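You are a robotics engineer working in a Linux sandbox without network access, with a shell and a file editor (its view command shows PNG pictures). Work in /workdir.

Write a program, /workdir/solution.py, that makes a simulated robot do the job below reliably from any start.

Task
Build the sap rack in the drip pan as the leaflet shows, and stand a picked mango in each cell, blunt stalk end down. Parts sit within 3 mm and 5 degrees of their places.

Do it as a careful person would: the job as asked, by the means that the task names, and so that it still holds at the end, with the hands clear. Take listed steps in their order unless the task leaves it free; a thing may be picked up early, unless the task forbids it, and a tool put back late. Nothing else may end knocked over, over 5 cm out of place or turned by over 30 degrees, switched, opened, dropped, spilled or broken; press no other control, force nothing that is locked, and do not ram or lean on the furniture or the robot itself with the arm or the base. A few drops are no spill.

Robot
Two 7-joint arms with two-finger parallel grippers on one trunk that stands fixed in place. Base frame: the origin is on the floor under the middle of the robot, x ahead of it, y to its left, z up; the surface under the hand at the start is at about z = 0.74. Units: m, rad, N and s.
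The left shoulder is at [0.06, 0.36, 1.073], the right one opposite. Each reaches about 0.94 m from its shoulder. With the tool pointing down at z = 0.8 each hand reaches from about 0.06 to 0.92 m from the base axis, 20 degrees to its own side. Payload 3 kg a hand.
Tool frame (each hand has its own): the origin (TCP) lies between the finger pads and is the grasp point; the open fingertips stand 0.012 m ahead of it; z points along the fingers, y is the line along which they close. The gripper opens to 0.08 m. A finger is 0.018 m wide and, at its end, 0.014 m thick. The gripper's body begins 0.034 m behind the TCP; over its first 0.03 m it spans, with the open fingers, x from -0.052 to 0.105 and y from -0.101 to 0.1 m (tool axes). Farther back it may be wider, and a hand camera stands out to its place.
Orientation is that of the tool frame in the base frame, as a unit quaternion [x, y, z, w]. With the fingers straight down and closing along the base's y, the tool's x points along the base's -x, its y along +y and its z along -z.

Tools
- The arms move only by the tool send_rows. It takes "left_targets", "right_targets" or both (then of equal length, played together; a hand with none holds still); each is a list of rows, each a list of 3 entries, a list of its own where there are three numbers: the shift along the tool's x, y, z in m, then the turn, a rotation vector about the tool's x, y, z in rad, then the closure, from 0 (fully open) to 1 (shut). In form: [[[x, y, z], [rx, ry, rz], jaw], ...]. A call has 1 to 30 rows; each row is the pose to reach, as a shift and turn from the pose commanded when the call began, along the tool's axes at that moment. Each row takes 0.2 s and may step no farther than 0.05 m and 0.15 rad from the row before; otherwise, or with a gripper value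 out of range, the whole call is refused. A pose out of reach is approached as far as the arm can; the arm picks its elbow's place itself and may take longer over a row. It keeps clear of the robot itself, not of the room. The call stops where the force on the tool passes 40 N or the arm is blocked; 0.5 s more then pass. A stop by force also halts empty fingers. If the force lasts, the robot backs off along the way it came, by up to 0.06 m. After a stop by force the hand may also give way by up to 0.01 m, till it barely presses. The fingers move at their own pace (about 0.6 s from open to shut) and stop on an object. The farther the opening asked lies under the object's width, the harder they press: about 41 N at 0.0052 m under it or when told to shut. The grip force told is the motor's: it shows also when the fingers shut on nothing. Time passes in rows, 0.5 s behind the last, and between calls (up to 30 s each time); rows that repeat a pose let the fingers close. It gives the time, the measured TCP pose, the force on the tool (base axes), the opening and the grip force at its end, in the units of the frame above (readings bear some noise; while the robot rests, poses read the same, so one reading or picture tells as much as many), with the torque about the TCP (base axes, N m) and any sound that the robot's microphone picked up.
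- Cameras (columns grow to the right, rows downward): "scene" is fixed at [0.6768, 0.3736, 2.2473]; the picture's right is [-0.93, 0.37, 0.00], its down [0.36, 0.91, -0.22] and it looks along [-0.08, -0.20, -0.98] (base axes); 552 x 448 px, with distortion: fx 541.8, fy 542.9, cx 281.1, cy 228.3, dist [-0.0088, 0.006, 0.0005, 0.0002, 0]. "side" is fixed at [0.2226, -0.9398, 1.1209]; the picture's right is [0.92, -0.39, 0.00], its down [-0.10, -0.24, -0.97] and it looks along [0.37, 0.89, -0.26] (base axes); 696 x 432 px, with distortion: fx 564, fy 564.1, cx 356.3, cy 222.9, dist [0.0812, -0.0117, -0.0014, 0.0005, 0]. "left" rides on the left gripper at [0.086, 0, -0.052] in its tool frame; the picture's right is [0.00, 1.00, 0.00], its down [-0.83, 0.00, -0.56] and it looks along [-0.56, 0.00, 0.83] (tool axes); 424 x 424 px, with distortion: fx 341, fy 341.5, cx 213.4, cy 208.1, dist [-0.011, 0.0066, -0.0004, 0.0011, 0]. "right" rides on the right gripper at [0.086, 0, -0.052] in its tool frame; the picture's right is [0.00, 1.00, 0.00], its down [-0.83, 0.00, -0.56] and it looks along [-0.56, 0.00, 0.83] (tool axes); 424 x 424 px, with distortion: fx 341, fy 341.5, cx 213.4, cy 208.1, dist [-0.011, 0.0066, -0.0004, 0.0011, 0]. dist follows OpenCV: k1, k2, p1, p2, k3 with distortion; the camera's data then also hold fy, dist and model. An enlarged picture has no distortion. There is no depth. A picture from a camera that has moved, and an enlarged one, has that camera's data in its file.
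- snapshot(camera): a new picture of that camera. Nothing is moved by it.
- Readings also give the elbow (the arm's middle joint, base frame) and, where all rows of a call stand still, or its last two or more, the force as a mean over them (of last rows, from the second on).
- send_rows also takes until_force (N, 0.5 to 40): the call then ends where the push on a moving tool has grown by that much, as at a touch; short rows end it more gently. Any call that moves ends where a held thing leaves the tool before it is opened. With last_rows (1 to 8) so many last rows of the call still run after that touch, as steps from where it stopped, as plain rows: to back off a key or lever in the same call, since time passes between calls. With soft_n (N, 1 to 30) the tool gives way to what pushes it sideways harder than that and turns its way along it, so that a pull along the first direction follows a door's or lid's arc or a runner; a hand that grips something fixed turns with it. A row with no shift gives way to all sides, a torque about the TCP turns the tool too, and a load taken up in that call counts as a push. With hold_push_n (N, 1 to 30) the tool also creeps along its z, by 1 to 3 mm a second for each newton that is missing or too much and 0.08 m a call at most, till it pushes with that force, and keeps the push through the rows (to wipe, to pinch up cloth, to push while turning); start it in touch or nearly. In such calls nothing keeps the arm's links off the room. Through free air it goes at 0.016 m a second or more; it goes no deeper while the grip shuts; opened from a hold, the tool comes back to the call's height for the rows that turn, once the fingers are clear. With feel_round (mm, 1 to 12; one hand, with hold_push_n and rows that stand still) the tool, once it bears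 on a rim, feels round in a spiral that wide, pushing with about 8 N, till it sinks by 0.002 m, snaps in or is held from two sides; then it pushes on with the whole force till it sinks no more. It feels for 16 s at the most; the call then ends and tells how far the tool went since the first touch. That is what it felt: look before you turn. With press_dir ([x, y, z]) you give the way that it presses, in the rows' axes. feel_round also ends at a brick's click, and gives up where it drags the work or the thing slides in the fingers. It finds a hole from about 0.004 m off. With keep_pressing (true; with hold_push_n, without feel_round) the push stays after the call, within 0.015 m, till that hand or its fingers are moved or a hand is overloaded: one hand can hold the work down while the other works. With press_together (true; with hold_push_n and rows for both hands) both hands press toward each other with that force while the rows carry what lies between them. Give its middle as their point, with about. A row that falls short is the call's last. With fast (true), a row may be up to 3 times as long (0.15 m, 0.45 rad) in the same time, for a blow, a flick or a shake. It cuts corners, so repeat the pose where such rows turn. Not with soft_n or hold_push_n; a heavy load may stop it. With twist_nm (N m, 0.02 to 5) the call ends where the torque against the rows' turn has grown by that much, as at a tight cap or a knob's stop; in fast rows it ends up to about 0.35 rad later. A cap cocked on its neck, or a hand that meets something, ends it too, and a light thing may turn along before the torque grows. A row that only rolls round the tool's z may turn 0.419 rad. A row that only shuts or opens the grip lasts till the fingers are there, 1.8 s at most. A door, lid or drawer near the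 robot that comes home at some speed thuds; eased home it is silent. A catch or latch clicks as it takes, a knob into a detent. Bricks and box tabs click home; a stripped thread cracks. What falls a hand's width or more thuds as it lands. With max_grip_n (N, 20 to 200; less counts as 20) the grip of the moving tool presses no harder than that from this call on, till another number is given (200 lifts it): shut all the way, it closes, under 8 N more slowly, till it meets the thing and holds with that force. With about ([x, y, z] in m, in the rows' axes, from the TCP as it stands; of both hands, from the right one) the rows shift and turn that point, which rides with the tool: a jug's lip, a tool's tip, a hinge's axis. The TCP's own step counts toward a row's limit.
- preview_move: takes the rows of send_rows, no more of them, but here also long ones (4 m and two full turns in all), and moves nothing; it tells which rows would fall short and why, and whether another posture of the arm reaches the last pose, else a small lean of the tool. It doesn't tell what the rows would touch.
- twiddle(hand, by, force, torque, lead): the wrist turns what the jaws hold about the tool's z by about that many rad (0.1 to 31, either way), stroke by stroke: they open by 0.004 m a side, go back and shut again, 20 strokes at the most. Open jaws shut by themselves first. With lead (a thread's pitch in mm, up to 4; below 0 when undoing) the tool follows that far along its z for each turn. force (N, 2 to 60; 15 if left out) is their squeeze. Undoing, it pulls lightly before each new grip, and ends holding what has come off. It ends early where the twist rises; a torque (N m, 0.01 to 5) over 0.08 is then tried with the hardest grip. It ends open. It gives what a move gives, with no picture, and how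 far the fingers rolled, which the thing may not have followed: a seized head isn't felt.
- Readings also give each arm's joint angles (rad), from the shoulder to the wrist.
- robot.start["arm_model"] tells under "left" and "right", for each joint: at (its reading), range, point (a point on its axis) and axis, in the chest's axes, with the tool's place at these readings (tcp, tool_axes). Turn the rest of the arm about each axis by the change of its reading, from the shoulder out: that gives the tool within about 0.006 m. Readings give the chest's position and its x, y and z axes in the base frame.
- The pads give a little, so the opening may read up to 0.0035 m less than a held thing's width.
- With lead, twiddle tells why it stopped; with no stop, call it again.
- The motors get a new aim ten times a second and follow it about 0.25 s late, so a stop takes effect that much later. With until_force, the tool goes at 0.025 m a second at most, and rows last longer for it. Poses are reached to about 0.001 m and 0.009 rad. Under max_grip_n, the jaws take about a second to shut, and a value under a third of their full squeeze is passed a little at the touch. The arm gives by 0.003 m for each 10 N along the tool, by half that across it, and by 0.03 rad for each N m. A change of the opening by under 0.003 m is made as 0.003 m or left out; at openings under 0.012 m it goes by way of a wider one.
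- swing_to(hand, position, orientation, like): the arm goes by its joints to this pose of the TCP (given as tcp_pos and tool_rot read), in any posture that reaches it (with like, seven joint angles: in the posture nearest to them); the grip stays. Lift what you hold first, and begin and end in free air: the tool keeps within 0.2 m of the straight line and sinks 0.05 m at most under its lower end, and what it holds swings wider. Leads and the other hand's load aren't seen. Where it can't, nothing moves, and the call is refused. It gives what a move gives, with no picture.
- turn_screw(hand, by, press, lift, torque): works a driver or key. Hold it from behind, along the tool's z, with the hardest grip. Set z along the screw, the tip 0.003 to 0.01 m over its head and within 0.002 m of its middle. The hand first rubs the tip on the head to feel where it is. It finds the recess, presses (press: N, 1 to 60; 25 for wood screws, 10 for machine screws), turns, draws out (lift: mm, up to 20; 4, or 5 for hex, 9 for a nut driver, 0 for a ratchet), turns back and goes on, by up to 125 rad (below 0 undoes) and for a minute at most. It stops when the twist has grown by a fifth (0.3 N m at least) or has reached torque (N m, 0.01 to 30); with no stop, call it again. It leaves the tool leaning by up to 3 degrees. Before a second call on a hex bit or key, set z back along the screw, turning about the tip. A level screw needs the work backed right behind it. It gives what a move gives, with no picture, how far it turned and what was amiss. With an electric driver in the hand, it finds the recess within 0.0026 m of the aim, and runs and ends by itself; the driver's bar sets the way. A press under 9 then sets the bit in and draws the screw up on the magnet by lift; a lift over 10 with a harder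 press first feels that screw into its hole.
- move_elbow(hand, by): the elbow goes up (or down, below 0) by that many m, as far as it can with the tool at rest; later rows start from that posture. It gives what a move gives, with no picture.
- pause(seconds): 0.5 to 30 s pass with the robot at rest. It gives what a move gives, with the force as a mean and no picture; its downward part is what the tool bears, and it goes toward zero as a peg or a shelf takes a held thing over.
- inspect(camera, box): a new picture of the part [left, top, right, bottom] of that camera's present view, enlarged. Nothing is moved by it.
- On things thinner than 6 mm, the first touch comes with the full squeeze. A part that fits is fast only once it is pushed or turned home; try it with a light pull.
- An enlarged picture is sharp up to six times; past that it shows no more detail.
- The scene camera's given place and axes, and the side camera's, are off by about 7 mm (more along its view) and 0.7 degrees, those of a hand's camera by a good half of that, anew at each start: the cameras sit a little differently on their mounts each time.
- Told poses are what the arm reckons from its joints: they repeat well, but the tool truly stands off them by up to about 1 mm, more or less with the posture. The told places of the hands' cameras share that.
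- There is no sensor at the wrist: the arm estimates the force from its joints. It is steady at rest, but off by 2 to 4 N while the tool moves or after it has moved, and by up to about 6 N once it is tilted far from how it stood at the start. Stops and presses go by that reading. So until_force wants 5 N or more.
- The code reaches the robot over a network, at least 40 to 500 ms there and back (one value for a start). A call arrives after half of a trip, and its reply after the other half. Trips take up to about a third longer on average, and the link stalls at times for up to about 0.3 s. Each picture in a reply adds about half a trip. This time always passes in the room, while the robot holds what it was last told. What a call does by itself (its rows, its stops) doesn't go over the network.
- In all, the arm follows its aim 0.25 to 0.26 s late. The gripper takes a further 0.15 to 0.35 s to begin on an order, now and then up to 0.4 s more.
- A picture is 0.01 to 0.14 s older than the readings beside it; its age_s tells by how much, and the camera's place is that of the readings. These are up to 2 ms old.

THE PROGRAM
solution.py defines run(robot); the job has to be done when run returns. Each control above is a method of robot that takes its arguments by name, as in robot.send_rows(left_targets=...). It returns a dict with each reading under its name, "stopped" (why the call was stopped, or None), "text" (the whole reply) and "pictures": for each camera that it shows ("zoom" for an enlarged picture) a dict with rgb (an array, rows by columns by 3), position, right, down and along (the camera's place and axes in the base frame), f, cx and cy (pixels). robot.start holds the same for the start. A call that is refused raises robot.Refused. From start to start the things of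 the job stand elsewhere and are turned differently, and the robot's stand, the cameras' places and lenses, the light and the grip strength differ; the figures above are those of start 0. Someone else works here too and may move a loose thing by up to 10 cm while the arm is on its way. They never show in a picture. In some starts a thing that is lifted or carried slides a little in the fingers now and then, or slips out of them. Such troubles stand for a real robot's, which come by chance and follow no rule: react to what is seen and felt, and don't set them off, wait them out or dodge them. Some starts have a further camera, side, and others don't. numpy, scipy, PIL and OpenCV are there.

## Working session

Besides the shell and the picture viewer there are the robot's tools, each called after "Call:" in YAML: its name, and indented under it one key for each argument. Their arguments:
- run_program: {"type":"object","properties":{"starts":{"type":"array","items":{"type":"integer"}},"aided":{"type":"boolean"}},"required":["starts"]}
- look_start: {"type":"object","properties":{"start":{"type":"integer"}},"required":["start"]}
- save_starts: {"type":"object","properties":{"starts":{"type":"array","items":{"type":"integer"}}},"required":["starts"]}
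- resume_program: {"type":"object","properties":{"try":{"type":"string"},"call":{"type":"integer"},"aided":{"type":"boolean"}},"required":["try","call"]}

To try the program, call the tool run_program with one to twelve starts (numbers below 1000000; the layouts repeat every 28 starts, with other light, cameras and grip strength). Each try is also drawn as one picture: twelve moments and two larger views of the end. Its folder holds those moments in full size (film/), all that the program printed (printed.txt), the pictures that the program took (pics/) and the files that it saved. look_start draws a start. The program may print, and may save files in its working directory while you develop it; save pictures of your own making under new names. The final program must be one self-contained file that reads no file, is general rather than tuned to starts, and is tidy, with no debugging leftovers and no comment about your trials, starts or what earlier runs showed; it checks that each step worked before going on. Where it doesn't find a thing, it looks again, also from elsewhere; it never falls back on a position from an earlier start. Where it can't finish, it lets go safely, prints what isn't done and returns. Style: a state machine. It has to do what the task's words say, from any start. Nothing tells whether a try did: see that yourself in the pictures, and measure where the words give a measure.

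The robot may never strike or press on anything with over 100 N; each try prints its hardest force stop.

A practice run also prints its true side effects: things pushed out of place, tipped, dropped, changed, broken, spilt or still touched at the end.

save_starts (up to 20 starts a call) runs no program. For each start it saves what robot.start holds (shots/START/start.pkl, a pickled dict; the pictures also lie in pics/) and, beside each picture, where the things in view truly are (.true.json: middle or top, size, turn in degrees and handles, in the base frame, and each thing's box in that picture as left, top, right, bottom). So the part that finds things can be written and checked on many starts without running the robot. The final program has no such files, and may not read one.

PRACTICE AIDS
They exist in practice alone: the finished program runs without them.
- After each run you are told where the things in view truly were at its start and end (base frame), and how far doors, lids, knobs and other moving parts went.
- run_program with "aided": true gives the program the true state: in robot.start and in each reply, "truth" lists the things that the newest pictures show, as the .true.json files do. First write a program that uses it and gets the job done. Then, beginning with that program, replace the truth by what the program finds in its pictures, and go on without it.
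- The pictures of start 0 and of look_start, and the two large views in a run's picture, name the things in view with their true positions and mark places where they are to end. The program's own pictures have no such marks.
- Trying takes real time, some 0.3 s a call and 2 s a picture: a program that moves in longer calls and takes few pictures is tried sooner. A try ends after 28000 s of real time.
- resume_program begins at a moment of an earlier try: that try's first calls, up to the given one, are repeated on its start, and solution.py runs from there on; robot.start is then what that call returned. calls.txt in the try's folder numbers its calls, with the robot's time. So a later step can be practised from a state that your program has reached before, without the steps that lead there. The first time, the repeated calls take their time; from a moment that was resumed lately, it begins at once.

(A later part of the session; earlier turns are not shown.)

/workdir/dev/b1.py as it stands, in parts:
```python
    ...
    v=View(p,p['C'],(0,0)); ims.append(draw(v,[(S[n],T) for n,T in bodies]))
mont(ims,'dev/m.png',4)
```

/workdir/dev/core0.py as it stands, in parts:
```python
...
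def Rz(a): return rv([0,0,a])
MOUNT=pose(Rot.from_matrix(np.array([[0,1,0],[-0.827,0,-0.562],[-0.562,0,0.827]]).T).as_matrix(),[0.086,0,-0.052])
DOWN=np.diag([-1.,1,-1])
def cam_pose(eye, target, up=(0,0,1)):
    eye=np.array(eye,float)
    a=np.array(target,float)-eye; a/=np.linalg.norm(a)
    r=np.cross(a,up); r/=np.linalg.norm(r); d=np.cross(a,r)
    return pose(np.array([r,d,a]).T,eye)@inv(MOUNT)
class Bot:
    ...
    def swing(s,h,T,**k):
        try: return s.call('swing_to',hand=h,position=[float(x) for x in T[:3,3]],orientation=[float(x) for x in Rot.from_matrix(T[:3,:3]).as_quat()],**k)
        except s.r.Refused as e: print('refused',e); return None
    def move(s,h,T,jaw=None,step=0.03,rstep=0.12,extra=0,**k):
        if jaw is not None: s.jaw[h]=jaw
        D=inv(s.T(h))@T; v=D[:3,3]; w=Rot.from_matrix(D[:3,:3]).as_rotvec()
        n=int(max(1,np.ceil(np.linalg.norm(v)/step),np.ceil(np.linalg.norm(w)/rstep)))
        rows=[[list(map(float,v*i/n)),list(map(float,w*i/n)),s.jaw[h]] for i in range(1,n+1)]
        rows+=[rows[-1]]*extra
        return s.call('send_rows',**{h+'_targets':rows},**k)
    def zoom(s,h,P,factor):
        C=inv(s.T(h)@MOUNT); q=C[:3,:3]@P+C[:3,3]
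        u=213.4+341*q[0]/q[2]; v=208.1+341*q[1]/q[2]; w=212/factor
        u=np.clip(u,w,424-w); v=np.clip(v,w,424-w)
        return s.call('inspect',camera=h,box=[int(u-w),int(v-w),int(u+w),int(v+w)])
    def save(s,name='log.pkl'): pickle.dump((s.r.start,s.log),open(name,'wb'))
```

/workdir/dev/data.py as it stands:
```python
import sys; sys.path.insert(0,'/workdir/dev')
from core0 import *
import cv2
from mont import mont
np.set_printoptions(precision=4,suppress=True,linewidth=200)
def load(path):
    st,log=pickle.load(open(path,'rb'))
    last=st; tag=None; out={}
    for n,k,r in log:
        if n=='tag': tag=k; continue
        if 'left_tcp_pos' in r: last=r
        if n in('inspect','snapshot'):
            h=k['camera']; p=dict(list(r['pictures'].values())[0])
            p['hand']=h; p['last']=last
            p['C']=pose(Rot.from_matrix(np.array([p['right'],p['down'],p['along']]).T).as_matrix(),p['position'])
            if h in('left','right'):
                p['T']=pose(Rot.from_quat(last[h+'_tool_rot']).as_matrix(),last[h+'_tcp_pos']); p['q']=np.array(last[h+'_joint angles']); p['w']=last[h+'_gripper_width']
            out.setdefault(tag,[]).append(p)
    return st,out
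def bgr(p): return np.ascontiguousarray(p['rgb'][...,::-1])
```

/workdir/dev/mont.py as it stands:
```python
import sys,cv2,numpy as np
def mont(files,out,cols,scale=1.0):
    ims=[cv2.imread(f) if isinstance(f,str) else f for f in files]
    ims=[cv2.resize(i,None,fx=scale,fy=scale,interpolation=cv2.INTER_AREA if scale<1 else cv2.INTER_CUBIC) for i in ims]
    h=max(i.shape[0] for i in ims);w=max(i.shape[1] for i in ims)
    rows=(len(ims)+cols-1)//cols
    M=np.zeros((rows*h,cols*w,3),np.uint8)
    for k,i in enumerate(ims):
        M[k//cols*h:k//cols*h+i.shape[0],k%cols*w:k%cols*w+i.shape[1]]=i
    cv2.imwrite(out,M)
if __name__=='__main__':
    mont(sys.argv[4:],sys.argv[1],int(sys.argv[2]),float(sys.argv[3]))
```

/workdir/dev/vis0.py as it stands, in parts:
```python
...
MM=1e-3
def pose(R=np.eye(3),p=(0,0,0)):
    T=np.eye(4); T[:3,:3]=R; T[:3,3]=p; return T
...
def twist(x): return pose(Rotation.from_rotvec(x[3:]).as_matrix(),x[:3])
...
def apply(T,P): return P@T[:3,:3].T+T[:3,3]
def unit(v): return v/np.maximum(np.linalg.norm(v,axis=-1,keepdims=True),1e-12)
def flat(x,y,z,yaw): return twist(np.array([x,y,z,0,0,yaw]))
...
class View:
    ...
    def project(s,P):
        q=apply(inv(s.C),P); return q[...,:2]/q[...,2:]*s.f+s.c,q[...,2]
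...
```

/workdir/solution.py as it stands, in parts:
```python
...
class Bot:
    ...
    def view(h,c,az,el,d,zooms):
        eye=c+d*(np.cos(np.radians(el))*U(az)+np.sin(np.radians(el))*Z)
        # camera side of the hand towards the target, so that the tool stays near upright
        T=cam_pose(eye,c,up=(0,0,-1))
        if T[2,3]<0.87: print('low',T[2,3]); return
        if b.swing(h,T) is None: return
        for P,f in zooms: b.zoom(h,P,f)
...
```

View /workdir/dev/m_cam.png

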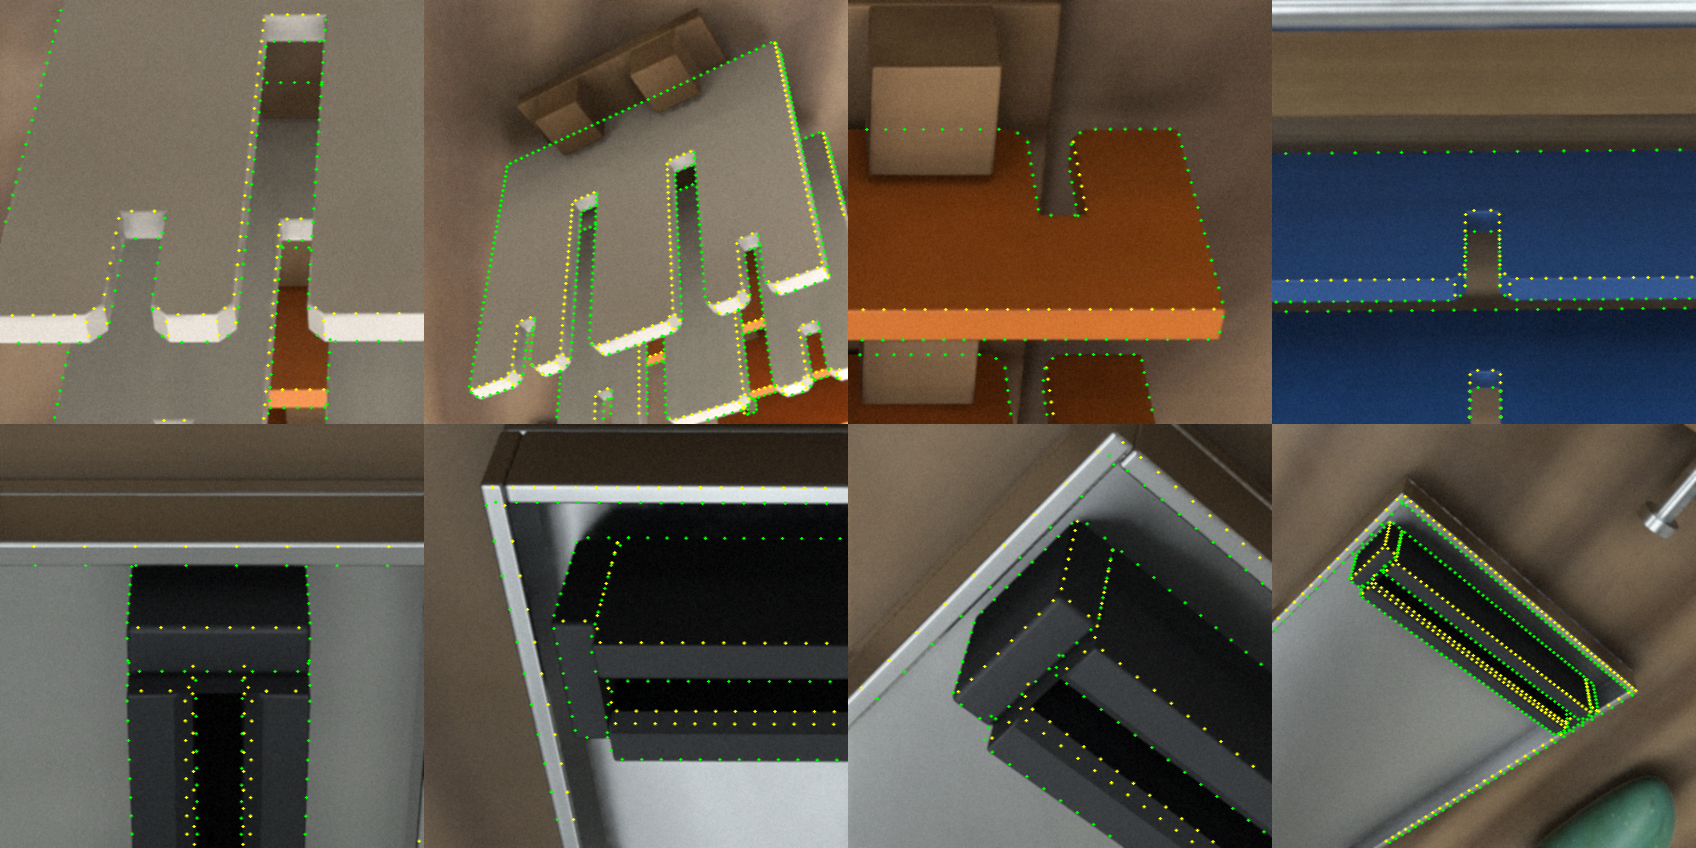

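```bash
cd /workdir
cat > dev/b3.py <<'E'
from data import *
from vis0 import *
from scipy.optimize import least_squares
from scipy.interpolate import CubicSpline
st,D=load('runs/004_start0/log.pkl')
g,B,C,M,_=pickle.load(open('dev/bundle_tcp.pkl','rb'))
# mango
V=[View(p,p['T']@MOUNT@M['right'],(0,0)) for p in D['mango']]
NS=13; s=np.linspace(0,np.pi,NS)
def surf(x,ns=61,nf=72):
    L,asp=x[6],x[7]; r=np.r_[0,x[8:8+NS-2],0]; c=x[8+NS-2:]
    ss=np.linspace(0,np.pi,ns); X=-L/2*np.cos(ss); R=CubicSpline(s,r)(ss); cy=np.polyval(np.r_[c,0,0],X/55)
    f=np.linspace(0,2*np.pi,nf,endpoint=False)
    return np.stack([X[:,None]+0*f,cy[:,None]+R[:,None]*np.cos(f),asp*R[:,None]*np.sin(f)],-1)*MM
T0=flat(0.695,-0.232,0.763,0)
cont=[]
for v in V:
    v.c=v.c-0.3
    m=(v.maps['green']>0.5).astype(np.uint8); m=cv2.morphologyEx(m,cv2.MORPH_OPEN,np.ones((5,5)))
    n,lab=cv2.connectedComponents(m); u=v.project(T0[:3,3])[0]; m=(lab==lab[int(u[1]),int(u[0])]).astype(np.uint8)
    c=max(cv2.findContours(m,cv2.RETR_EXTERNAL,cv2.CHAIN_APPROX_NONE)[0],key=len)[:,0].astype(float)
    print(m.sum(),end=' '); cont.append(c)
dirs=np.stack([np.cos(np.linspace(0,2*np.pi,90,endpoint=False)),np.sin(np.linspace(0,2*np.pi,90,endpoint=False))])
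def res(x):
    P=apply(T0@twist(x[:6]*[MM,MM,MM,.01,.01,.01]),surf(x).reshape(-1,3)); o=[]
    for v,c in zip(V,cont): o.append((v.project(P)[0]@dirs).max(0)-(c@dirs).max(0)-0.5)
    return np.r_[np.concatenate(o),x[8+NS-2:]*0.05,(P[:,2].min()-0.74)*3e3]
x=np.r_[np.zeros(6),110,0.9,27*np.sin(s[1:-1]),0,0,0]
r=least_squares(res,x,loss='cauchy',f_scale=1.0,diff_step=None,x_scale=1.0); x=r.x
print(); print('med',np.median(abs(r.fun)),np.percentile(abs(r.fun),90)); print(x)
T=T0@twist(x[:6]*[MM,MM,MM,.01,.01,.01]); print(T[:3,3],np.degrees(Rotation.from_matrix(T[:3,:3]).as_euler('xyz')))
S=surf(x,25)*1e3
for row in S: print('x %.1f  y %.1f..%.1f  z %.1f'%(row[0,0],row[:,1].min(),row[:,1].max(),row[:,2].max()))
pickle.dump(x,open('dev/mango.pkl','wb'))
# fingers
px={-1:{0:[(133,55),(266,57),(40,233),(175,234),(127,360),(234,357),None,None],2:[(176,56),(298,57),(124,233),(256,233),(181,360),(285,357),(112,58),(49,236)],4:[(165,54),(283,56),(149,233),(285,231),(180,361),(283,358),(106,56),(76,236)]},
1:{1:[(304,50),(180,52),(405,231),(271,232),(313,358),(210,356),None,None],3:[(255,51),(136,53),(315,232),(180,232),(255,359),(151,357),(318,54),(383,236)],5:[(269,53),(151,55),(290,233),(152,231),(256,360),(153,357),(331,55),(363,236)]}}
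F={}
for sg in px:
    F[sg]=[]
    for k in range(8):
        def rf(P): return np.concatenate([View.project(vv,P*MM+[0,sg*w/2,0])[0]-u for vv,w,u in obs])
        obs=[(View(D['right_fingers'][i],MOUNT@M['right'],(0,0)),D['right_fingers'][i]['w'],px[sg][i][k]) for i in px[sg] if px[sg][i][k]]
        r=least_squares(rf,np.zeros(3)); print(sg,k,r.x.round(1),abs(r.fun).max().round(1)); F[sg].append(r.x)
print([p['w'] for p in D['right_fingers']+D['left_fingers']])
pickle.dump(F,open('dev/fing0.pkl','wb'))
E
python3 dev/b3.py
```

```text
40414 33437 36848 35570 35831 38134 36347 
med 0.507280874831018 1.3527668451435322
[ -0.0017   0.5469   0.4642  -0.455  -10.7598   1.7949 118.1946   0.8623   6.091   12.0617  17.642   22.0801  25.4393  27.3196  28.0999  27.285   23.9526  17.7886   9.4511  -1.6196   2.1924  -6.0348]
[ 0.695  -0.2315  0.7635] [-0.3173 -6.1622  1.0465]
x -59.1  y -11.8..-11.8  z -0.0
x -58.6  y -14.6..-8.5  z 2.6
x -57.1  y -16.9..-4.7  z 5.3
x -54.6  y -18.8..-0.6  z 7.8
x -51.2  y -20.3..3.9  z 10.4
x -46.9  y -21.6..8.4  z 12.9
x -41.8  y -22.6..12.7  z 15.2
x -36.0  y -23.5..16.5  z 17.2
x -29.5  y -24.3..19.9  z 19.0
x -22.6  y -25.1..22.7  z 20.6
x -15.3  y -26.0..24.9  z 21.9
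x -7.7  y -26.7..26.4  z 22.9
x -0.0  y -27.3..27.3  z 23.6
x 7.7  y -28.0..27.7  z 24.0
x 15.3  y -28.5..27.7  z 24.2
x 22.6  y -28.9..27.0  z 24.1
x 29.5  y -28.8..25.7  z 23.5
x 36.0  y -28.2..23.7  z 22.4
x 41.8  y -27.0..20.9  z 20.7
x 46.9  y -25.1..17.3  z 18.3
x 51.2  y -22.5..13.1  z 15.3
x 54.6  y -19.2..8.5  z 11.9
x 57.1  y -15.4..3.5  z 8.1
x 58.6  y -11.1..-1.5  z 4.1
x 59.1  y -6.4..-6.4  z 0.0
-1 0 [ 8.3 -9.8  9.4] 1.0
-1 1 [ 5.6 -0.4 11.4] 1.4
-1 2 [ 9.2 -9.3 -6.2] 0.9
-1 3 [ 9.3  0.1 -6.3] 1.4
-1 4 [-8.  -8.2 -6.5] 0.9
-1 5 [-8.6 -0.2 -5.9] 0.9
-1 6 [  9.6 -14.3   8.2] 0.7
-1 7 [  9.2 -14.4  -6.5] 0.2
1 0 [ 7.8  9.5 10. ] 1.1
1 1 [ 6.6 -0.1 10.8] 1.2
1 2 [ 9.   9.2 -6.2] 0.6
1 3 [ 9.6 -0.4 -6.5] 1.4
1 4 [-8.5  8.  -6.2] 1.6
1 5 [-8.4 -0.1 -6.1] 1.0
1 6 [ 7.9 14.5  9.6] 0.2
1 7 [ 7.6 14.5 -5.6] 0.3
[0.08, 0.08, 0.04, 0.04, 0.004, 0.004, 0.08, 0.08, 0.04, 0.04, 0.004, 0.004]
```

```bash
cd /workdir
cat > dev/kin0.py <<'E'
class Chain:
    REST=np.array([0,0.2,0,2.0,0,0.9,-0.785]); PULL=np.array([0.3,0.3,1.0,0.1,0.3,0.1,0.05])
    def __init__(s,m,chest):
        s.q0=np.array(m['at']); s.lo,s.hi=np.array(m['range']).T
        s.axis=unit(np.array(m['axis'])); s.point=np.array(m['point'])+chest
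        s.T0=pose(Rotation.from_matrix(np.array(m['tool_axes']).T).as_matrix(),np.array(m['tcp'])+chest)
        s.K=np.array([np.cross(np.eye(3),a) for a in s.axis])
    def fk(s,q):
        R=np.tile(np.eye(3),(len(q),1,1)); p=np.zeros((len(q),3)); A=[];P=[]
        for i in range(7):
            A.append(R@s.axis[i]); P.append(R@s.point[i]+p)
            d=(q[:,i]-s.q0[i])[:,None,None]
            R=R@(np.eye(3)+np.sin(d)*s.K[i]+(1-np.cos(d))*(s.K[i]@s.K[i])); p=P[-1]-R@s.point[i]
        T=np.tile(np.eye(4),(len(q),1,1)); T[:,:3,:3]=R; T[:,:3,3]=p
        return T@s.T0,np.stack(A,1),np.stack(P,1)
    def ik(s,T,q,steps=40,pull=0.3):
        q=q.copy()
        for it in range(steps+1):
            F,A,P=s.fk(q)
            e=np.c_[T[:,:3,3]-F[:,:3,3],0.3*Rotation.from_matrix(T[:,:3,:3]@F[:,:3,:3].transpose(0,2,1)).as_rotvec()]
            if it==steps: return q,np.linalg.norm(e,axis=1)<1e-3
            J=np.concatenate([np.cross(A,F[:,None,:3,3]-P),0.3*A],2)
            g=s.PULL*(s.REST-q)+3*(np.maximum(s.lo+0.4-q,0)-np.maximum(q-s.hi+0.4,0))
            g*=pull*(it<steps-6)
            dq=g+(J@np.linalg.solve(J.transpose(0,2,1)@J+3e-4*np.eye(6),(e-(g[:,None]@J)[:,0])[...,None]))[...,0]
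            q=np.clip(q+dq/np.maximum(1,abs(dq).max(1,keepdims=True)/0.4),s.lo,s.hi)
    def solve(s,T):
        seeds=np.array([[a,0.3,0,2.0,b,0.9,c] for a,b in((0,0),(0.6,-1.2),(0.6,1.2)) for c in(-2.9,-0.8,1.3)])
        q,ok=s.ik(np.repeat(T,len(seeds),0),np.tile(seeds,(len(T),1)))
        room=np.minimum(q-s.lo,s.hi-q).min(1)
        cost=np.where(ok,(s.PULL*(q-s.REST)**2).sum(1)+20*np.maximum(0.3-room,0),np.inf).reshape(len(T),-1)
        k=cost.argmin(1); i=np.arange(len(T))
        return q.reshape(len(T),-1,7)[i,k],cost[i,k]
E
cat dev/core0.py dev/vis0.py dev/kin0.py - > solution.py <<'E'
def U(a): return np.array([np.cos(np.radians(a)),np.sin(np.radians(a)),0])
def run(robot):
    b=Bot(robot); Z=np.array([0,0,1.])
    K={h:Chain(robot.start['arm_model'][h],np.array(robot.start['chest position'])) for h in('left','right')}
    def tag(t): b.log.append(('tag',t,{}))
    def go(h,T):
        q,c=K[h].solve(T[None])
        if not np.isfinite(c[0]): print('no ik',T[:3,3]); return None
        r=b.swing(h,T,like=[float(v) for v in q[0]])
        if r: print(h,'dq',np.round(np.array(r[h+'_joint angles'])-q[0],2),'dp',np.round((b.T(h)-T)[:3,3]*1e3,1),r['time'])
        return r
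    th=robot.start['truth']
    stand=np.array([t['centre'] for t in th if t['name']=='cell divider']).mean(0)
    rail=np.array([t['centre'] for t in th if t['name']=='side rail']).mean(0)
    for h,c in (('right',stand),('left',rail)):
        o='left' if h=='right' else 'right'; sg=1 if o=='left' else -1
        go(o,pose(DOWN,[0.35,sg*0.5,1.1]))
        tag(h+'_fingers')
        go(h,pose(DOWN,[0.45,-sg*0.3,1.05]))
        for jaw in (0.94,0):
            b.move(h,b.T(h),jaw=jaw,extra=3)
            if jaw: b.zoom(h,b.T(h)[:3,3],2.7)
            else:
                for s in (-1,1): b.zoom(h,(b.T(h)@[0,s*0.046,0,1])[:3],3.2)
        tag(h+'_roll')
        for a,z in ((-80,0.98),(-30,1.08),(20,0.95),(70,1.05),(110,0.98)):
            if go(h,pose(Rz(np.radians(a*sg))@DOWN,[c[0]-0.02,c[1],z])): b.zoom(h,c,1.4 if h=='right' else 1)
        for az in (180,90,270):
            if go(h,cam_pose(c+0.3*(0.6*U(az)+0.8*Z),c,up=(0,0,-1))): b.zoom(h,c,1.4 if h=='right' else 1)
    if abs(stand[0]-0.452)<0.002:
        tag('hand')
        go('left',pose(DOWN,[0.5,0.4,1.1]))
        go('right',pose(DOWN,[0.5,-0.25,1.0]))
        c=np.array([0.5,-0.25,1.08])
        for up in (1,-1):
            if go('left',cam_pose([0.5,0.2,1.08],c,up=(0,0,up))): break
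        b.zoom('left',c,1.6); b.zoom('left',c+[-0.03,0,-0.04],3.2)
        b.move('right',pose(Rz(np.pi/2)@DOWN,[0.5,-0.25,1.0]));b.zoom('left',c,1.6); b.zoom('left',c+[0,0,-0.04],2.4)
    b.save()
E
```

```text
(no output)
```

Call:
run_program:
  starts: [0,1,2,3,4]
  aided: true

```text
start 0: the program ran to its end; ended at 85 s after 55 calls; force stops 0; side effects: none; picture: runs/005_start0/film.png
truly, at the start (base frame, m): drip pan middle [0.527, 0.002, 0.753], turned 78.0 degrees; end plate middle [0.5, -0.352, 0.795], turned 35.0 degrees; end plate middle [0.524, -0.387, 0.795], turned 35.0 degrees; cell divider middle [0.428, -0.249, 0.766], turned 35.0 degrees; cell divider middle [0.452, -0.283, 0.766], turned 35.0 degrees; cell divider middle [0.476, -0.318, 0.766], turned 35.0 degrees; bearer rod middle [0.566, 0.362, 0.761], turned -88.0 degrees; side rail middle [0.65, 0.365, 0.766], turned -88.0 degrees; bearer rod middle [0.608, 0.363, 0.761], turned -88.0 degrees; side rail middle [0.692, 0.367, 0.766], turned -88.0 degrees; picked mango middle [0.695, -0.232, 0.763], turned 1.0 degrees; picked mango middle [0.677, -0.324, 0.763], turned -5.0 degrees; picked mango middle [0.732, -0.422, 0.763], turned 17.0 degrees; picked mango middle [0.688, 0.05, 0.763], turned -91.0 degrees; rail rest middle [0.629, 0.364, 0.751], turned -88.0 degrees; plate stand middle [0.476, -0.318, 0.75], turned -55.0 degrees
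truly, at the end (base frame, m): drip pan middle [0.527, 0.002, 0.753], turned 78.0 degrees; end plate middle [0.5, -0.352, 0.795], turned 35.0 degrees; end plate middle [0.524, -0.387, 0.795], turned 35.0 degrees; cell divider middle [0.428, -0.249, 0.766], turned 35.0 degrees; cell divider middle [0.452, -0.283, 0.766], turned 35.0 degrees; cell divider middle [0.476, -0.318, 0.766], turned 35.0 degrees; bearer rod middle [0.566, 0.362, 0.761], turned -88.0 degrees; side rail middle [0.65, 0.365, 0.766], turned -88.0 degrees; bearer rod middle [0.608, 0.363, 0.761], turned -88.0 degrees; side rail middle [0.692, 0.367, 0.766], turned -88.0 degrees; picked mango middle [0.695, -0.232, 0.763], turned 1.0 degrees; picked mango middle [0.677, -0.324, 0.763], turned -5.0 degrees; picked mango middle [0.732, -0.422, 0.763], turned 17.0 degrees; picked mango middle [0.688, 0.05, 0.763], turned -91.0 degrees; plate stand middle [0.476, -0.318, 0.75], turned -55.0 degrees
left dq [ 0.01 -0.   -0.01  0.   -0.01 -0.    0.  ] dp [ 0.1  0.5 -0.3] 2.1
right dq [-0.01 -0.    0.01  0.    0.   -0.   -0.  ] dp [ 0.3 -0.2  0.2] 4.0
right dq [-0.02 -0.    0.02 -0.    0.01  0.   -0.01] dp [-0.4  0.2  0.4] 12.2
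right dq [-0.01  0.    0.01 -0.    0.    0.   -0.  ] dp [ 0.   0.2 -0.2] 14.6
right dq [ 0.   -0.   -0.    0.   -0.01 -0.    0.01] dp [-0.7  0.1 -0.1] 16.9
right dq [ 0.01 -0.   -0.01  0.   -0.01  0.    0.01] dp [-0.8 -0.2  0.1] 19.3
right dq [-0.01  0.    0.    0.    0.   -0.   -0.01] dp [-0.3  0.  -0.7] 21.5
right dq [-0. -0.  0.  0. -0. -0.  0.] dp [ 0.2 -0.3 -0.2] 25.4
right dq [-0.06 -0.    0.06  0.    0.02 -0.   -0.01] dp [-0.4 -0.4 -0.4] 29.0
right dq [ 0.03 -0.   -0.03 -0.   -0.01  0.    0.01] dp [-0.1 -0.3  0.1] 35.1
right dq [ 0.01  0.   -0.01 -0.   -0.    0.    0.  ] dp [-0.6 -0.4 -0.2] 38.1
left dq [-0.    0.    0.01 -0.   -0.01  0.    0.01] dp [ 0.4 -0.3  0.4] 39.7
left dq [ 0.  0. -0.  0.  0.  0. -0.] dp [ 0.5 -0.2 -0.1] 47.9
left dq [-0.04 -0.    0.05  0.   -0.    0.    0.  ] dp [-0.1 -0.3 -0.2] 50.3
left dq [-0.03  0.    0.04 -0.   -0.01  0.    0.01] dp [0.1 0.  0.2] 52.7
left dq [-0.04  0.    0.04 -0.   -0.01  0.    0.01] dp [0.5 0.  0.3] 55.1
left dq [-0.01  0.    0.01 -0.   -0.01  0.   -0.  ] dp [ 0.3 -0.4  0. ] 57.2
left dq [ 0.1  -0.   -0.1  -0.    0.01  0.   -0.  ] dp [0.2 0.4 0.3] 61.0
left dq [-0.03 -0.    0.03  0.   -0.01 -0.    0.01] dp [ 0.2  0.4 -0.2] 64.7
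left dq [ 0.03  0.   -0.03  0.    0.01  0.   -0.01] dp [ 0.3  0.6 -0.1] 70.6
left dq [ 0.01  0.   -0.01 -0.   -0.01  0.    0.  ] dp [-0.2 -0.1  0.2] 74.3
right dq [-0.01  0.    0.01 -0.    0.    0.01 -0.  ] dp [0.2 0.3 0. ] 76.3
refused it found no way there; nothing moved
left dq [ 0.02 -0.   -0.02  0.   -0.01 -0.    0.  ] dp [-0.2  0.4 -0. ] 79.9

start 1: the program ran to its end; ended at 67 s after 46 calls; force stops 0; side effects: none; picture: runs/005_start1/film.png
truly, at the start (base frame, m): drip pan middle [0.602, -0.063, 0.753], turned -98.0 degrees; end plate middle [0.513, -0.416, 0.795], turned -19.0 degrees; end plate middle [0.499, -0.455, 0.795], turned -19.0 degrees; cell divider middle [0.554, -0.296, 0.766], turned -19.0 degrees; cell divider middle [0.54, -0.336, 0.766], turned -19.0 degrees; cell divider middle [0.527, -0.376, 0.766], turned -19.0 degrees; bearer rod middle [0.688, 0.312, 0.761], turned -74.0 degrees; side rail middle [0.769, 0.334, 0.766], turned -74.0 degrees; bearer rod middle [0.728, 0.323, 0.761], turned -74.0 degrees; side rail middle [0.81, 0.346, 0.766], turned -74.0 degrees; picked mango middle [0.77, -0.259, 0.763], turned 3.0 degrees; picked mango middle [0.711, -0.374, 0.763], turned -5.0 degrees; picked mango middle [0.691, -0.48, 0.763], turned -13.0 degrees; picked mango middle [0.773, -0.112, 0.763], turned -59.0 degrees; plate stand middle [0.527, -0.376, 0.75], turned -109.0 degrees; rail rest middle [0.749, 0.329, 0.751], turned -74.0 degrees
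truly, at the end (base frame, m): drip pan middle [0.602, -0.063, 0.753], turned -98.0 degrees; end plate middle [0.513, -0.416, 0.795], turned -19.0 degrees; end plate middle [0.499, -0.455, 0.795], turned -19.0 degrees; cell divider middle [0.554, -0.296, 0.766], turned -19.0 degrees; cell divider middle [0.54, -0.336, 0.766], turned -19.0 degrees; cell divider middle [0.527, -0.376, 0.766], turned -19.0 degrees; bearer rod middle [0.688, 0.312, 0.761], turned -74.0 degrees; side rail middle [0.769, 0.334, 0.766], turned -74.0 degrees; bearer rod middle [0.728, 0.323, 0.761], turned -74.0 degrees; side rail middle [0.81, 0.346, 0.766], turned -74.0 degrees; picked mango middle [0.77, -0.259, 0.763], turned 3.0 degrees; picked mango middle [0.711, -0.374, 0.763], turned -5.0 degrees; picked mango middle [0.691, -0.48, 0.763], turned -13.0 degrees; picked mango middle [0.773, -0.112, 0.763], turned -59.0 degrees; rail rest middle [0.749, 0.329, 0.751], turned -74.0 degrees; leaflet middle [0.967, -0.052, 0.873], turned -95.0 degrees
left dq [ 0.01 -0.   -0.01  0.   -0.01 -0.    0.01] dp [-0.2  0.4 -0.3] 2.3
right dq [-0. -0.  0.  0.  0. -0. -0.] dp [-0.4 -0.2 -0.2] 3.4
right dq [-0.04 -0.    0.04  0.    0.01 -0.   -0.01] dp [-0.2 -0.3  0. ] 10.7
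right dq [ 0.03  0.   -0.03 -0.   -0.01  0.    0.01] dp [0.3 0.2 0. ] 13.0
right dq [ 0.09 -0.   -0.09  0.   -0.01 -0.    0.01] dp [-0.2  0.2 -0.3] 15.1
right dq [ 0.04  0.   -0.04 -0.   -0.01  0.    0.01] dp [ 0.5  0.  -0.4] 17.3
right dq [ 0.1  -0.   -0.1  -0.   -0.02  0.    0.01] dp [0.2 0.2 0. ] 19.2
right dq [-0.04 -0.    0.04 -0.    0.02  0.01 -0.01] dp [-0.1  0.1  0. ] 22.8
right dq [-0.13  0.    0.13 -0.    0.    0.   -0.  ] dp [ 0.2 -0.2 -0.6] 26.2
right dq [ 0.    0.   -0.   -0.   -0.    0.01 -0.  ] dp [ 0.2 -0.2 -0.1] 32.1
right dq [ 0.01 -0.   -0.01 -0.   -0.    0.    0.  ] dp [-0.6 -0.4  0.2] 35.0
left dq [-0.01  0.    0.01 -0.   -0.    0.   -0.  ] dp [-0.4  1.  -0.1] 37.4
left dq [ 0. -0. -0.  0.  0.  0. -0.] dp [-0.2 -0.1  0.3] 45.7
left dq [-0.01 -0.    0.01  0.01 -0.01 -0.01 -0.  ] dp [-0.2  1.   0.5] 47.8
left dq [-0.02 -0.    0.03 -0.   -0.02  0.    0.01] dp [-0.2 -0.2  0.3] 50.0
left dq [-0.02 -0.    0.02  0.01 -0.01 -0.01  0.01] dp [-0.4  0.   0. ] 52.1
left dq [-0.02 -0.    0.02  0.   -0.02 -0.    0.01] dp [-0.1  0.4  0.4] 54.1
left dq [ 0.02  0.   -0.02 -0.    0.01 -0.   -0.01] dp [ 0.5  0.5 -0.3] 57.6
left dq [-0.02 -0.    0.02  0.   -0.02 -0.    0.01] dp [0.2 0.6 0.1] 61.0
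left dq [ 0.03  0.   -0.04 -0.    0.03  0.   -0.01] dp [ 0.2 -0.   0.2] 66.5

start 2: the program ran to its end; ended at 66 s after 44 calls; force stops 0; side effects: none; picture: runs/005_start2/film.png
truly, at the start (base frame, m): drip pan middle [0.496, 0.099, 0.753], turned -13.0 degrees; end plate middle [0.457, -0.175, 0.795], turned -5.0 degrees; end plate middle [0.453, -0.217, 0.795], turned -5.0 degrees; cell divider middle [0.469, -0.05, 0.766], turned -5.0 degrees; cell divider middle [0.465, -0.091, 0.766], turned -5.0 degrees; cell divider middle [0.461, -0.133, 0.766], turned -5.0 degrees; bearer rod middle [0.596, 0.447, 0.761], turned -105.0 degrees; side rail middle [0.678, 0.425, 0.766], turned -105.0 degrees; bearer rod middle [0.637, 0.436, 0.761], turned -105.0 degrees; side rail middle [0.718, 0.414, 0.766], turned -105.0 degrees; picked mango middle [0.622, -0.168, 0.763], turned -9.0 degrees; picked mango middle [0.785, -0.269, 0.763], turned 12.0 degrees; picked mango middle [0.558, -0.325, 0.763], turned 10.0 degrees; picked mango middle [0.74, 0.088, 0.763], turned -86.0 degrees; plate stand middle [0.461, -0.133, 0.75], turned -95.0 degrees; rail rest middle [0.658, 0.43, 0.751], turned -105.0 degrees
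truly, at the end (base frame, m): drip pan middle [0.496, 0.099, 0.753], turned -13.0 degrees; end plate middle [0.457, -0.175, 0.795], turned -5.0 degrees; end plate middle [0.453, -0.217, 0.795], turned -5.0 degrees; cell divider middle [0.469, -0.05, 0.766], turned -5.0 degrees; cell divider middle [0.465, -0.091, 0.766], turned -5.0 degrees; cell divider middle [0.461, -0.133, 0.766], turned -5.0 degrees; bearer rod middle [0.596, 0.447, 0.761], turned -105.0 degrees; side rail middle [0.678, 0.425, 0.766], turned -105.0 degrees; bearer rod middle [0.637, 0.436, 0.761], turned -105.0 degrees; side rail middle [0.718, 0.414, 0.766], turned -105.0 degrees; picked mango middle [0.622, -0.168, 0.763], turned -9.0 degrees; picked mango middle [0.785, -0.269, 0.763], turned 12.0 degrees; picked mango middle [0.558, -0.325, 0.763], turned 10.0 degrees; picked mango middle [0.74, 0.088, 0.763], turned -86.0 degrees; rail rest middle [0.658, 0.43, 0.751], turned -105.0 degrees; leaflet middle [0.911, 0.185, 0.873], turned -93.0 degrees
left dq [ 0.01 -0.01 -0.01  0.   -0.01 -0.    0.  ] dp [-0.4  0.2 -0.4] 1.8
right dq [-0. -0.  0.  0.  0.  0. -0.] dp [ 0.1 -0.2  0.2] 3.5
right dq [-0.07 -0.    0.07  0.    0.01 -0.   -0.01] dp [-0.3 -0.3  0.4] 12.2
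right dq [-0.02  0.    0.01 -0.    0.01  0.   -0.01] dp [-0.2  0.2 -0.3] 14.6
right dq [ 0.01 -0.   -0.01  0.   -0.   -0.    0.  ] dp [-0.4  0.7  0.1] 17.0
right dq [-0.   -0.    0.    0.    0.01 -0.   -0.01] dp [-0.3 -0.1 -0.3] 19.4
right dq [ 0.04  0.   -0.04 -0.   -0.01  0.    0.01] dp [-0.3  0.   0. ] 21.6
right dq [-0.06 -0.    0.06  0.    0.03 -0.   -0.01] dp [-0.1  0.2 -0.1] 25.6
no ik [4.65000000e-01 3.36640640e-04 9.58064559e-01]
right dq [ 0.06  0.   -0.06 -0.   -0.02  0.    0.01] dp [ 0.3 -0.2  0. ] 29.4
right dq [ 0.   -0.   -0.01  0.    0.   -0.    0.  ] dp [-0.2 -0.1 -0.5] 31.8
left dq [-0.01 -0.    0.01  0.    0.    0.   -0.  ] dp [-0.8  0.8 -0.1] 34.2
left dq [-0.02  0.    0.02 -0.   -0.01  0.    0.01] dp [ 0.2 -0.2 -0.3] 43.0
left dq [-0.02 -0.    0.02  0.   -0.   -0.    0.  ] dp [ 0.3 -0.6 -0.5] 45.4
left dq [-0.02 -0.    0.02 -0.   -0.01  0.    0.01] dp [-0.3 -0.2 -0.3] 47.8
left dq [-0.03 -0.    0.03  0.   -0.01 -0.    0.  ] dp [-0.5 -0.2 -0.2] 50.2
left dq [-0.03 -0.    0.03  0.   -0.01 -0.    0.  ] dp [0.4 0.1 0.1] 52.4
left dq [ 0.04 -0.   -0.04  0.    0.   -0.   -0.  ] dp [ 0.1  0.3 -0.5] 56.2
left dq [-0.05 -0.    0.05  0.   -0.02 -0.01  0.01] dp [0.  0.1 0. ] 59.8
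left dq [ 0.04 -0.   -0.04  0.    0.02 -0.   -0.01] dp [-0.2 -0.   0.1] 65.8

start 3: the program ran to its end; ended at 64 s after 44 calls; force stops 0; side effects: none; picture: runs/005_start3/film.png
truly, at the start (base frame, m): drip pan middle [0.449, 0.108, 0.753], turned 149.0 degrees; end plate middle [0.392, -0.26, 0.795], turned -36.0 degrees; end plate middle [0.367, -0.293, 0.795], turned -36.0 degrees; cell divider middle [0.466, -0.158, 0.766], turned -36.0 degrees; cell divider middle [0.441, -0.192, 0.766], turned -36.0 degrees; cell divider middle [0.417, -0.226, 0.766], turned -36.0 degrees; bearer rod middle [0.493, 0.442, 0.761], turned -103.0 degrees; side rail middle [0.576, 0.423, 0.766], turned -103.0 degrees; bearer rod middle [0.534, 0.433, 0.761], turned -103.0 degrees; side rail middle [0.617, 0.414, 0.766], turned -103.0 degrees; picked mango middle [0.712, -0.093, 0.763], turned 20.0 degrees; picked mango middle [0.599, -0.199, 0.763], turned 4.0 degrees; picked mango middle [0.643, -0.36, 0.763], turned 39.0 degrees; picked mango middle [0.713, 0.109, 0.763], turned -99.0 degrees; rail rest middle [0.555, 0.428, 0.751], turned -103.0 degrees; plate stand middle [0.417, -0.226, 0.75], turned -126.0 degrees
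truly, at the end (base frame, m): drip pan middle [0.449, 0.108, 0.753], turned 149.0 degrees; end plate middle [0.392, -0.26, 0.795], turned -36.0 degrees; end plate middle [0.367, -0.293, 0.795], turned -36.0 degrees; cell divider middle [0.466, -0.158, 0.766], turned -36.0 degrees; cell divider middle [0.441, -0.192, 0.766], turned -36.0 degrees; cell divider middle [0.417, -0.226, 0.766], turned -36.0 degrees; bearer rod middle [0.493, 0.442, 0.761], turned -103.0 degrees; side rail middle [0.576, 0.423, 0.766], turned -103.0 degrees; bearer rod middle [0.534, 0.433, 0.761], turned -103.0 degrees; side rail middle [0.617, 0.414, 0.766], turned -103.0 degrees; picked mango middle [0.712, -0.093, 0.763], turned 20.0 degrees; picked mango middle [0.599, -0.199, 0.763], turned 4.0 degrees; picked mango middle [0.643, -0.36, 0.763], turned 39.0 degrees; picked mango middle [0.713, 0.109, 0.763], turned -99.0 degrees; rail rest middle [0.555, 0.428, 0.751], turned -103.0 degrees; leaflet middle [0.927, 0.142, 0.873], turned -97.0 degrees
left dq [ 0.01  0.   -0.01  0.   -0.01  0.    0.  ] dp [-0.2  0.6 -0.3] 2.0
right dq [ 0. -0. -0.  0.  0. -0.  0.] dp [-0.2 -0.3 -0.1] 3.7
right dq [-0.03 -0.    0.03 -0.    0.01  0.   -0.01] dp [-0.  -0.1 -0.2] 11.9
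right dq [ 0.01 -0.   -0.01  0.   -0.01 -0.    0.  ] dp [-0.3 -0.   0.5] 14.4
right dq [ 0.01 -0.   -0.01  0.   -0.   -0.   -0.  ] dp [0.5 0.1 0.7] 16.7
right dq [ 0.01 -0.   -0.    0.   -0.01 -0.    0.  ] dp [-0.  -0.4 -0.4] 19.0
right dq [ 0.01  0.   -0.01 -0.   -0.01  0.    0.01] dp [-0.1  0.4  0. ] 21.3
right dq [ 0.  0.  0. -0. -0.  0.  0.] dp [-0.2 -0.8 -0.2] 25.1
no ik [ 0.44133333 -0.10033003  0.95806456]
right dq [ 0.01  0.   -0.01 -0.   -0.01  0.    0.01] dp [-0.1  0.2 -0.1] 28.9
right dq [ 0.01 -0.   -0.01  0.   -0.   -0.    0.  ] dp [ 0.1 -0.3  0.1] 31.4
left dq [-0. -0.  0. -0.  0.  0. -0.] dp [0.2 0.1 0.5] 33.0
left dq [-0.02 -0.    0.02  0.   -0.   -0.    0.  ] dp [-0.3  0.1 -0.6] 41.1
left dq [ 0. -0. -0.  0.  0. -0. -0.] dp [ 0.4 -0.1 -0.4] 43.5
left dq [-0.    0.    0.   -0.    0.    0.   -0.01] dp [-0.2  0.3 -0.1] 45.8
left dq [-0.01 -0.    0.01  0.    0.   -0.   -0.  ] dp [-0.3  0.2 -0.7] 48.1
left dq [ 0. -0. -0.  0. -0. -0. -0.] dp [-0.2 -0.2  0. ] 50.2
left dq [-0.04 -0.    0.04  0.    0.01  0.    0.  ] dp [-0.2  0.6  0.6] 53.9
left dq [ 0.01  0.   -0.01  0.   -0.    0.    0.  ] dp [ 0.3 -0.3  0.3] 57.5
left dq [ 0.05 -0.   -0.06  0.    0.01 -0.   -0.01] dp [0.2 0.3 0.1] 63.5

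start 4: the program ran to its end; ended at 66 s after 46 calls; force stops 0; side effects: none; picture: runs/005_start4/film.png
truly, at the start (base frame, m): drip pan middle [0.422, -0.014, 0.753], turned 146.0 degrees; end plate middle [0.459, -0.385, 0.795], turned -28.0 degrees; end plate middle [0.439, -0.422, 0.795], turned -28.0 degrees; cell divider middle [0.519, -0.275, 0.766], turned -28.0 degrees; cell divider middle [0.499, -0.312, 0.766], turned -28.0 degrees; cell divider middle [0.479, -0.348, 0.766], turned -28.0 degrees; bearer rod middle [0.444, 0.32, 0.761], turned -62.0 degrees; side rail middle [0.518, 0.36, 0.766], turned -62.0 degrees; bearer rod middle [0.481, 0.34, 0.761], turned -62.0 degrees; side rail middle [0.555, 0.38, 0.766], turned -62.0 degrees; picked mango middle [0.712, -0.219, 0.763], turned -8.0 degrees; picked mango middle [0.683, -0.317, 0.763], turned -15.0 degrees; picked mango middle [0.667, -0.435, 0.763], turned 11.0 degrees; picked mango middle [0.7, -0.098, 0.763], turned -81.0 degrees; plate stand middle [0.479, -0.348, 0.75], turned -118.0 degrees; rail rest middle [0.5, 0.35, 0.751], turned -62.0 degrees
truly, at the end (base frame, m): drip pan middle [0.422, -0.014, 0.753], turned 146.0 degrees; end plate middle [0.459, -0.385, 0.795], turned -28.0 degrees; end plate middle [0.439, -0.422, 0.795], turned -28.0 degrees; cell divider middle [0.519, -0.275, 0.766], turned -28.0 degrees; cell divider middle [0.499, -0.312, 0.766], turned -28.0 degrees; cell divider middle [0.479, -0.348, 0.766], turned -28.0 degrees; bearer rod middle [0.444, 0.32, 0.761], turned -62.0 degrees; side rail middle [0.518, 0.36, 0.766], turned -62.0 degrees; bearer rod middle [0.481, 0.34, 0.761], turned -62.0 degrees; side rail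 middle [0.555, 0.38, 0.766], turned -62.0 degrees; picked mango middle [0.712, -0.219, 0.763], turned -8.0 degrees; picked mango middle [0.683, -0.317, 0.763], turned -15.0 degrees; picked mango middle [0.667, -0.435, 0.763], turned 11.0 degrees; picked mango middle [0.7, -0.098, 0.763], turned -81.0 degrees; rail rest middle [0.5, 0.35, 0.751], turned -62.0 degrees; plate stand middle [0.479, -0.348, 0.75], turned -118.0 degrees
left dq [ 0.01  0.   -0.01  0.   -0.   -0.    0.  ] dp [ 1.  -0.6  0.1] 2.5
right dq [ 0. -0.  0.  0.  0. -0. -0.] dp [ 0.1  0.1 -0.1] 3.7
right dq [-0.04  0.    0.04 -0.    0.01  0.   -0.01] dp [ 0.3 -0.2 -0.4] 11.2
right dq [-0.01 -0.    0.01  0.    0.   -0.   -0.  ] dp [0.  0.1 0.3] 13.3
right dq [ 0.03 -0.   -0.03 -0.   -0.01  0.    0.  ] dp [-0.1  0.2  0.1] 15.4
right dq [ 0.01  0.   -0.02 -0.   -0.   -0.   -0.  ] dp [ 0.1 -0.   0.2] 17.5
right dq [ 0.03  0.   -0.03 -0.   -0.01  0.    0.01] dp [-0.3  0.5 -0.3] 19.4
right dq [-0.01  0.    0.02 -0.    0.   -0.   -0.  ] dp [ 0.3  0.1 -0.5] 23.0
right dq [-0.04  0.    0.05 -0.    0.    0.   -0.  ] dp [ 0.1  0.4 -0.1] 26.3
right dq [ 0.02  0.   -0.02 -0.   -0.   -0.    0.  ] dp [-0.2  0.   0. ] 32.2
right dq [ 0.01  0.   -0.01 -0.   -0.01  0.    0.01] dp [ 0.4 -0.4  0.1] 34.9
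left dq [-0.  0.  0.  0.  0.  0.  0.] dp [-0.1  0.7 -0.3] 37.2
left dq [-0.04  0.    0.04 -0.    0.01  0.   -0.  ] dp [-0.6  0.3 -0.1] 45.0
left dq [ 0.04  0.   -0.04 -0.   -0.01  0.    0.01] dp [ 0.  -0.2 -0.4] 47.1
left dq [ 0.04 -0.   -0.05 -0.   -0.    0.    0.  ] dp [0.  0.1 0.3] 49.3
left dq [ 0.03  0.   -0.03 -0.   -0.01  0.    0.  ] dp [0.4 0.1 0.2] 51.4
left dq [ 0.09 -0.   -0.09  0.   -0.02 -0.    0.01] dp [-0.4  0.1 -0.6] 53.3
left dq [-0.02  0.    0.02  0.    0.   -0.    0.  ] dp [ 0.1  0.  -0.3] 56.8
left dq [ 0.1  -0.   -0.1   0.    0.   -0.   -0.01] dp [-0.3  0.5  0.5] 60.2
left dq [-0.04  0.    0.03 -0.    0.    0.   -0.  ] dp [ 0.3 -0.4 -0.3] 66.0
```

```bash
cd /workdir
cat > dev/t3.py <<'E'
from data import *
from vis0 import *
st,D=load('runs/005_start0/log.pkl')
g,B,C,M,_=pickle.load(open('dev/bundle_tcp.pkl','rb'))
ims=[]
for i,p in enumerate(D['hand']):
    v=View(p,p['T']@MOUNT@M['left'],(0,0)); l=p['last']
    T=pose(Rotation.from_quat(l['right_tool_rot']).as_matrix(),l['right_tcp_pos'])
    im=cv2.resize(bgr(p),None,fx=2,fy=2,interpolation=cv2.INTER_CUBIC)
    ax=0 if i<2 else 1; step=20 if i%2==0 else 10
    def pr(a,z):
        P=np.zeros(3);P[ax]=a*MM;P[2]=z*MM; u=v.project(apply(T,P))[0]*2; return int(u[0]),int(u[1])
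    for a in range(-140,141,step):
        cv2.line(im,pr(a,-240),pr(a,20),(0,255,255) if a else (0,0,255),1)
        if a%20==0: cv2.putText(im,str(a),pr(a,10),0,0.45,(0,255,0),1)
    for z in range(-240,21,step):
        cv2.line(im,pr(-140,z),pr(140,z),(0,255,255) if z else (0,0,255),1)
        if z%20==0: cv2.putText(im,str(z),pr(-60,z),0,0.45,(0,255,0),1)
    ims.append(cv2.addWeighted(im,0.5,cv2.resize(bgr(p),None,fx=2,fy=2,interpolation=cv2.INTER_CUBIC),0.5,0)[:,:])
mont(ims,'dev/m.png',2,0.9)
E
python3 dev/t3.py
```

```text
(no output)
```

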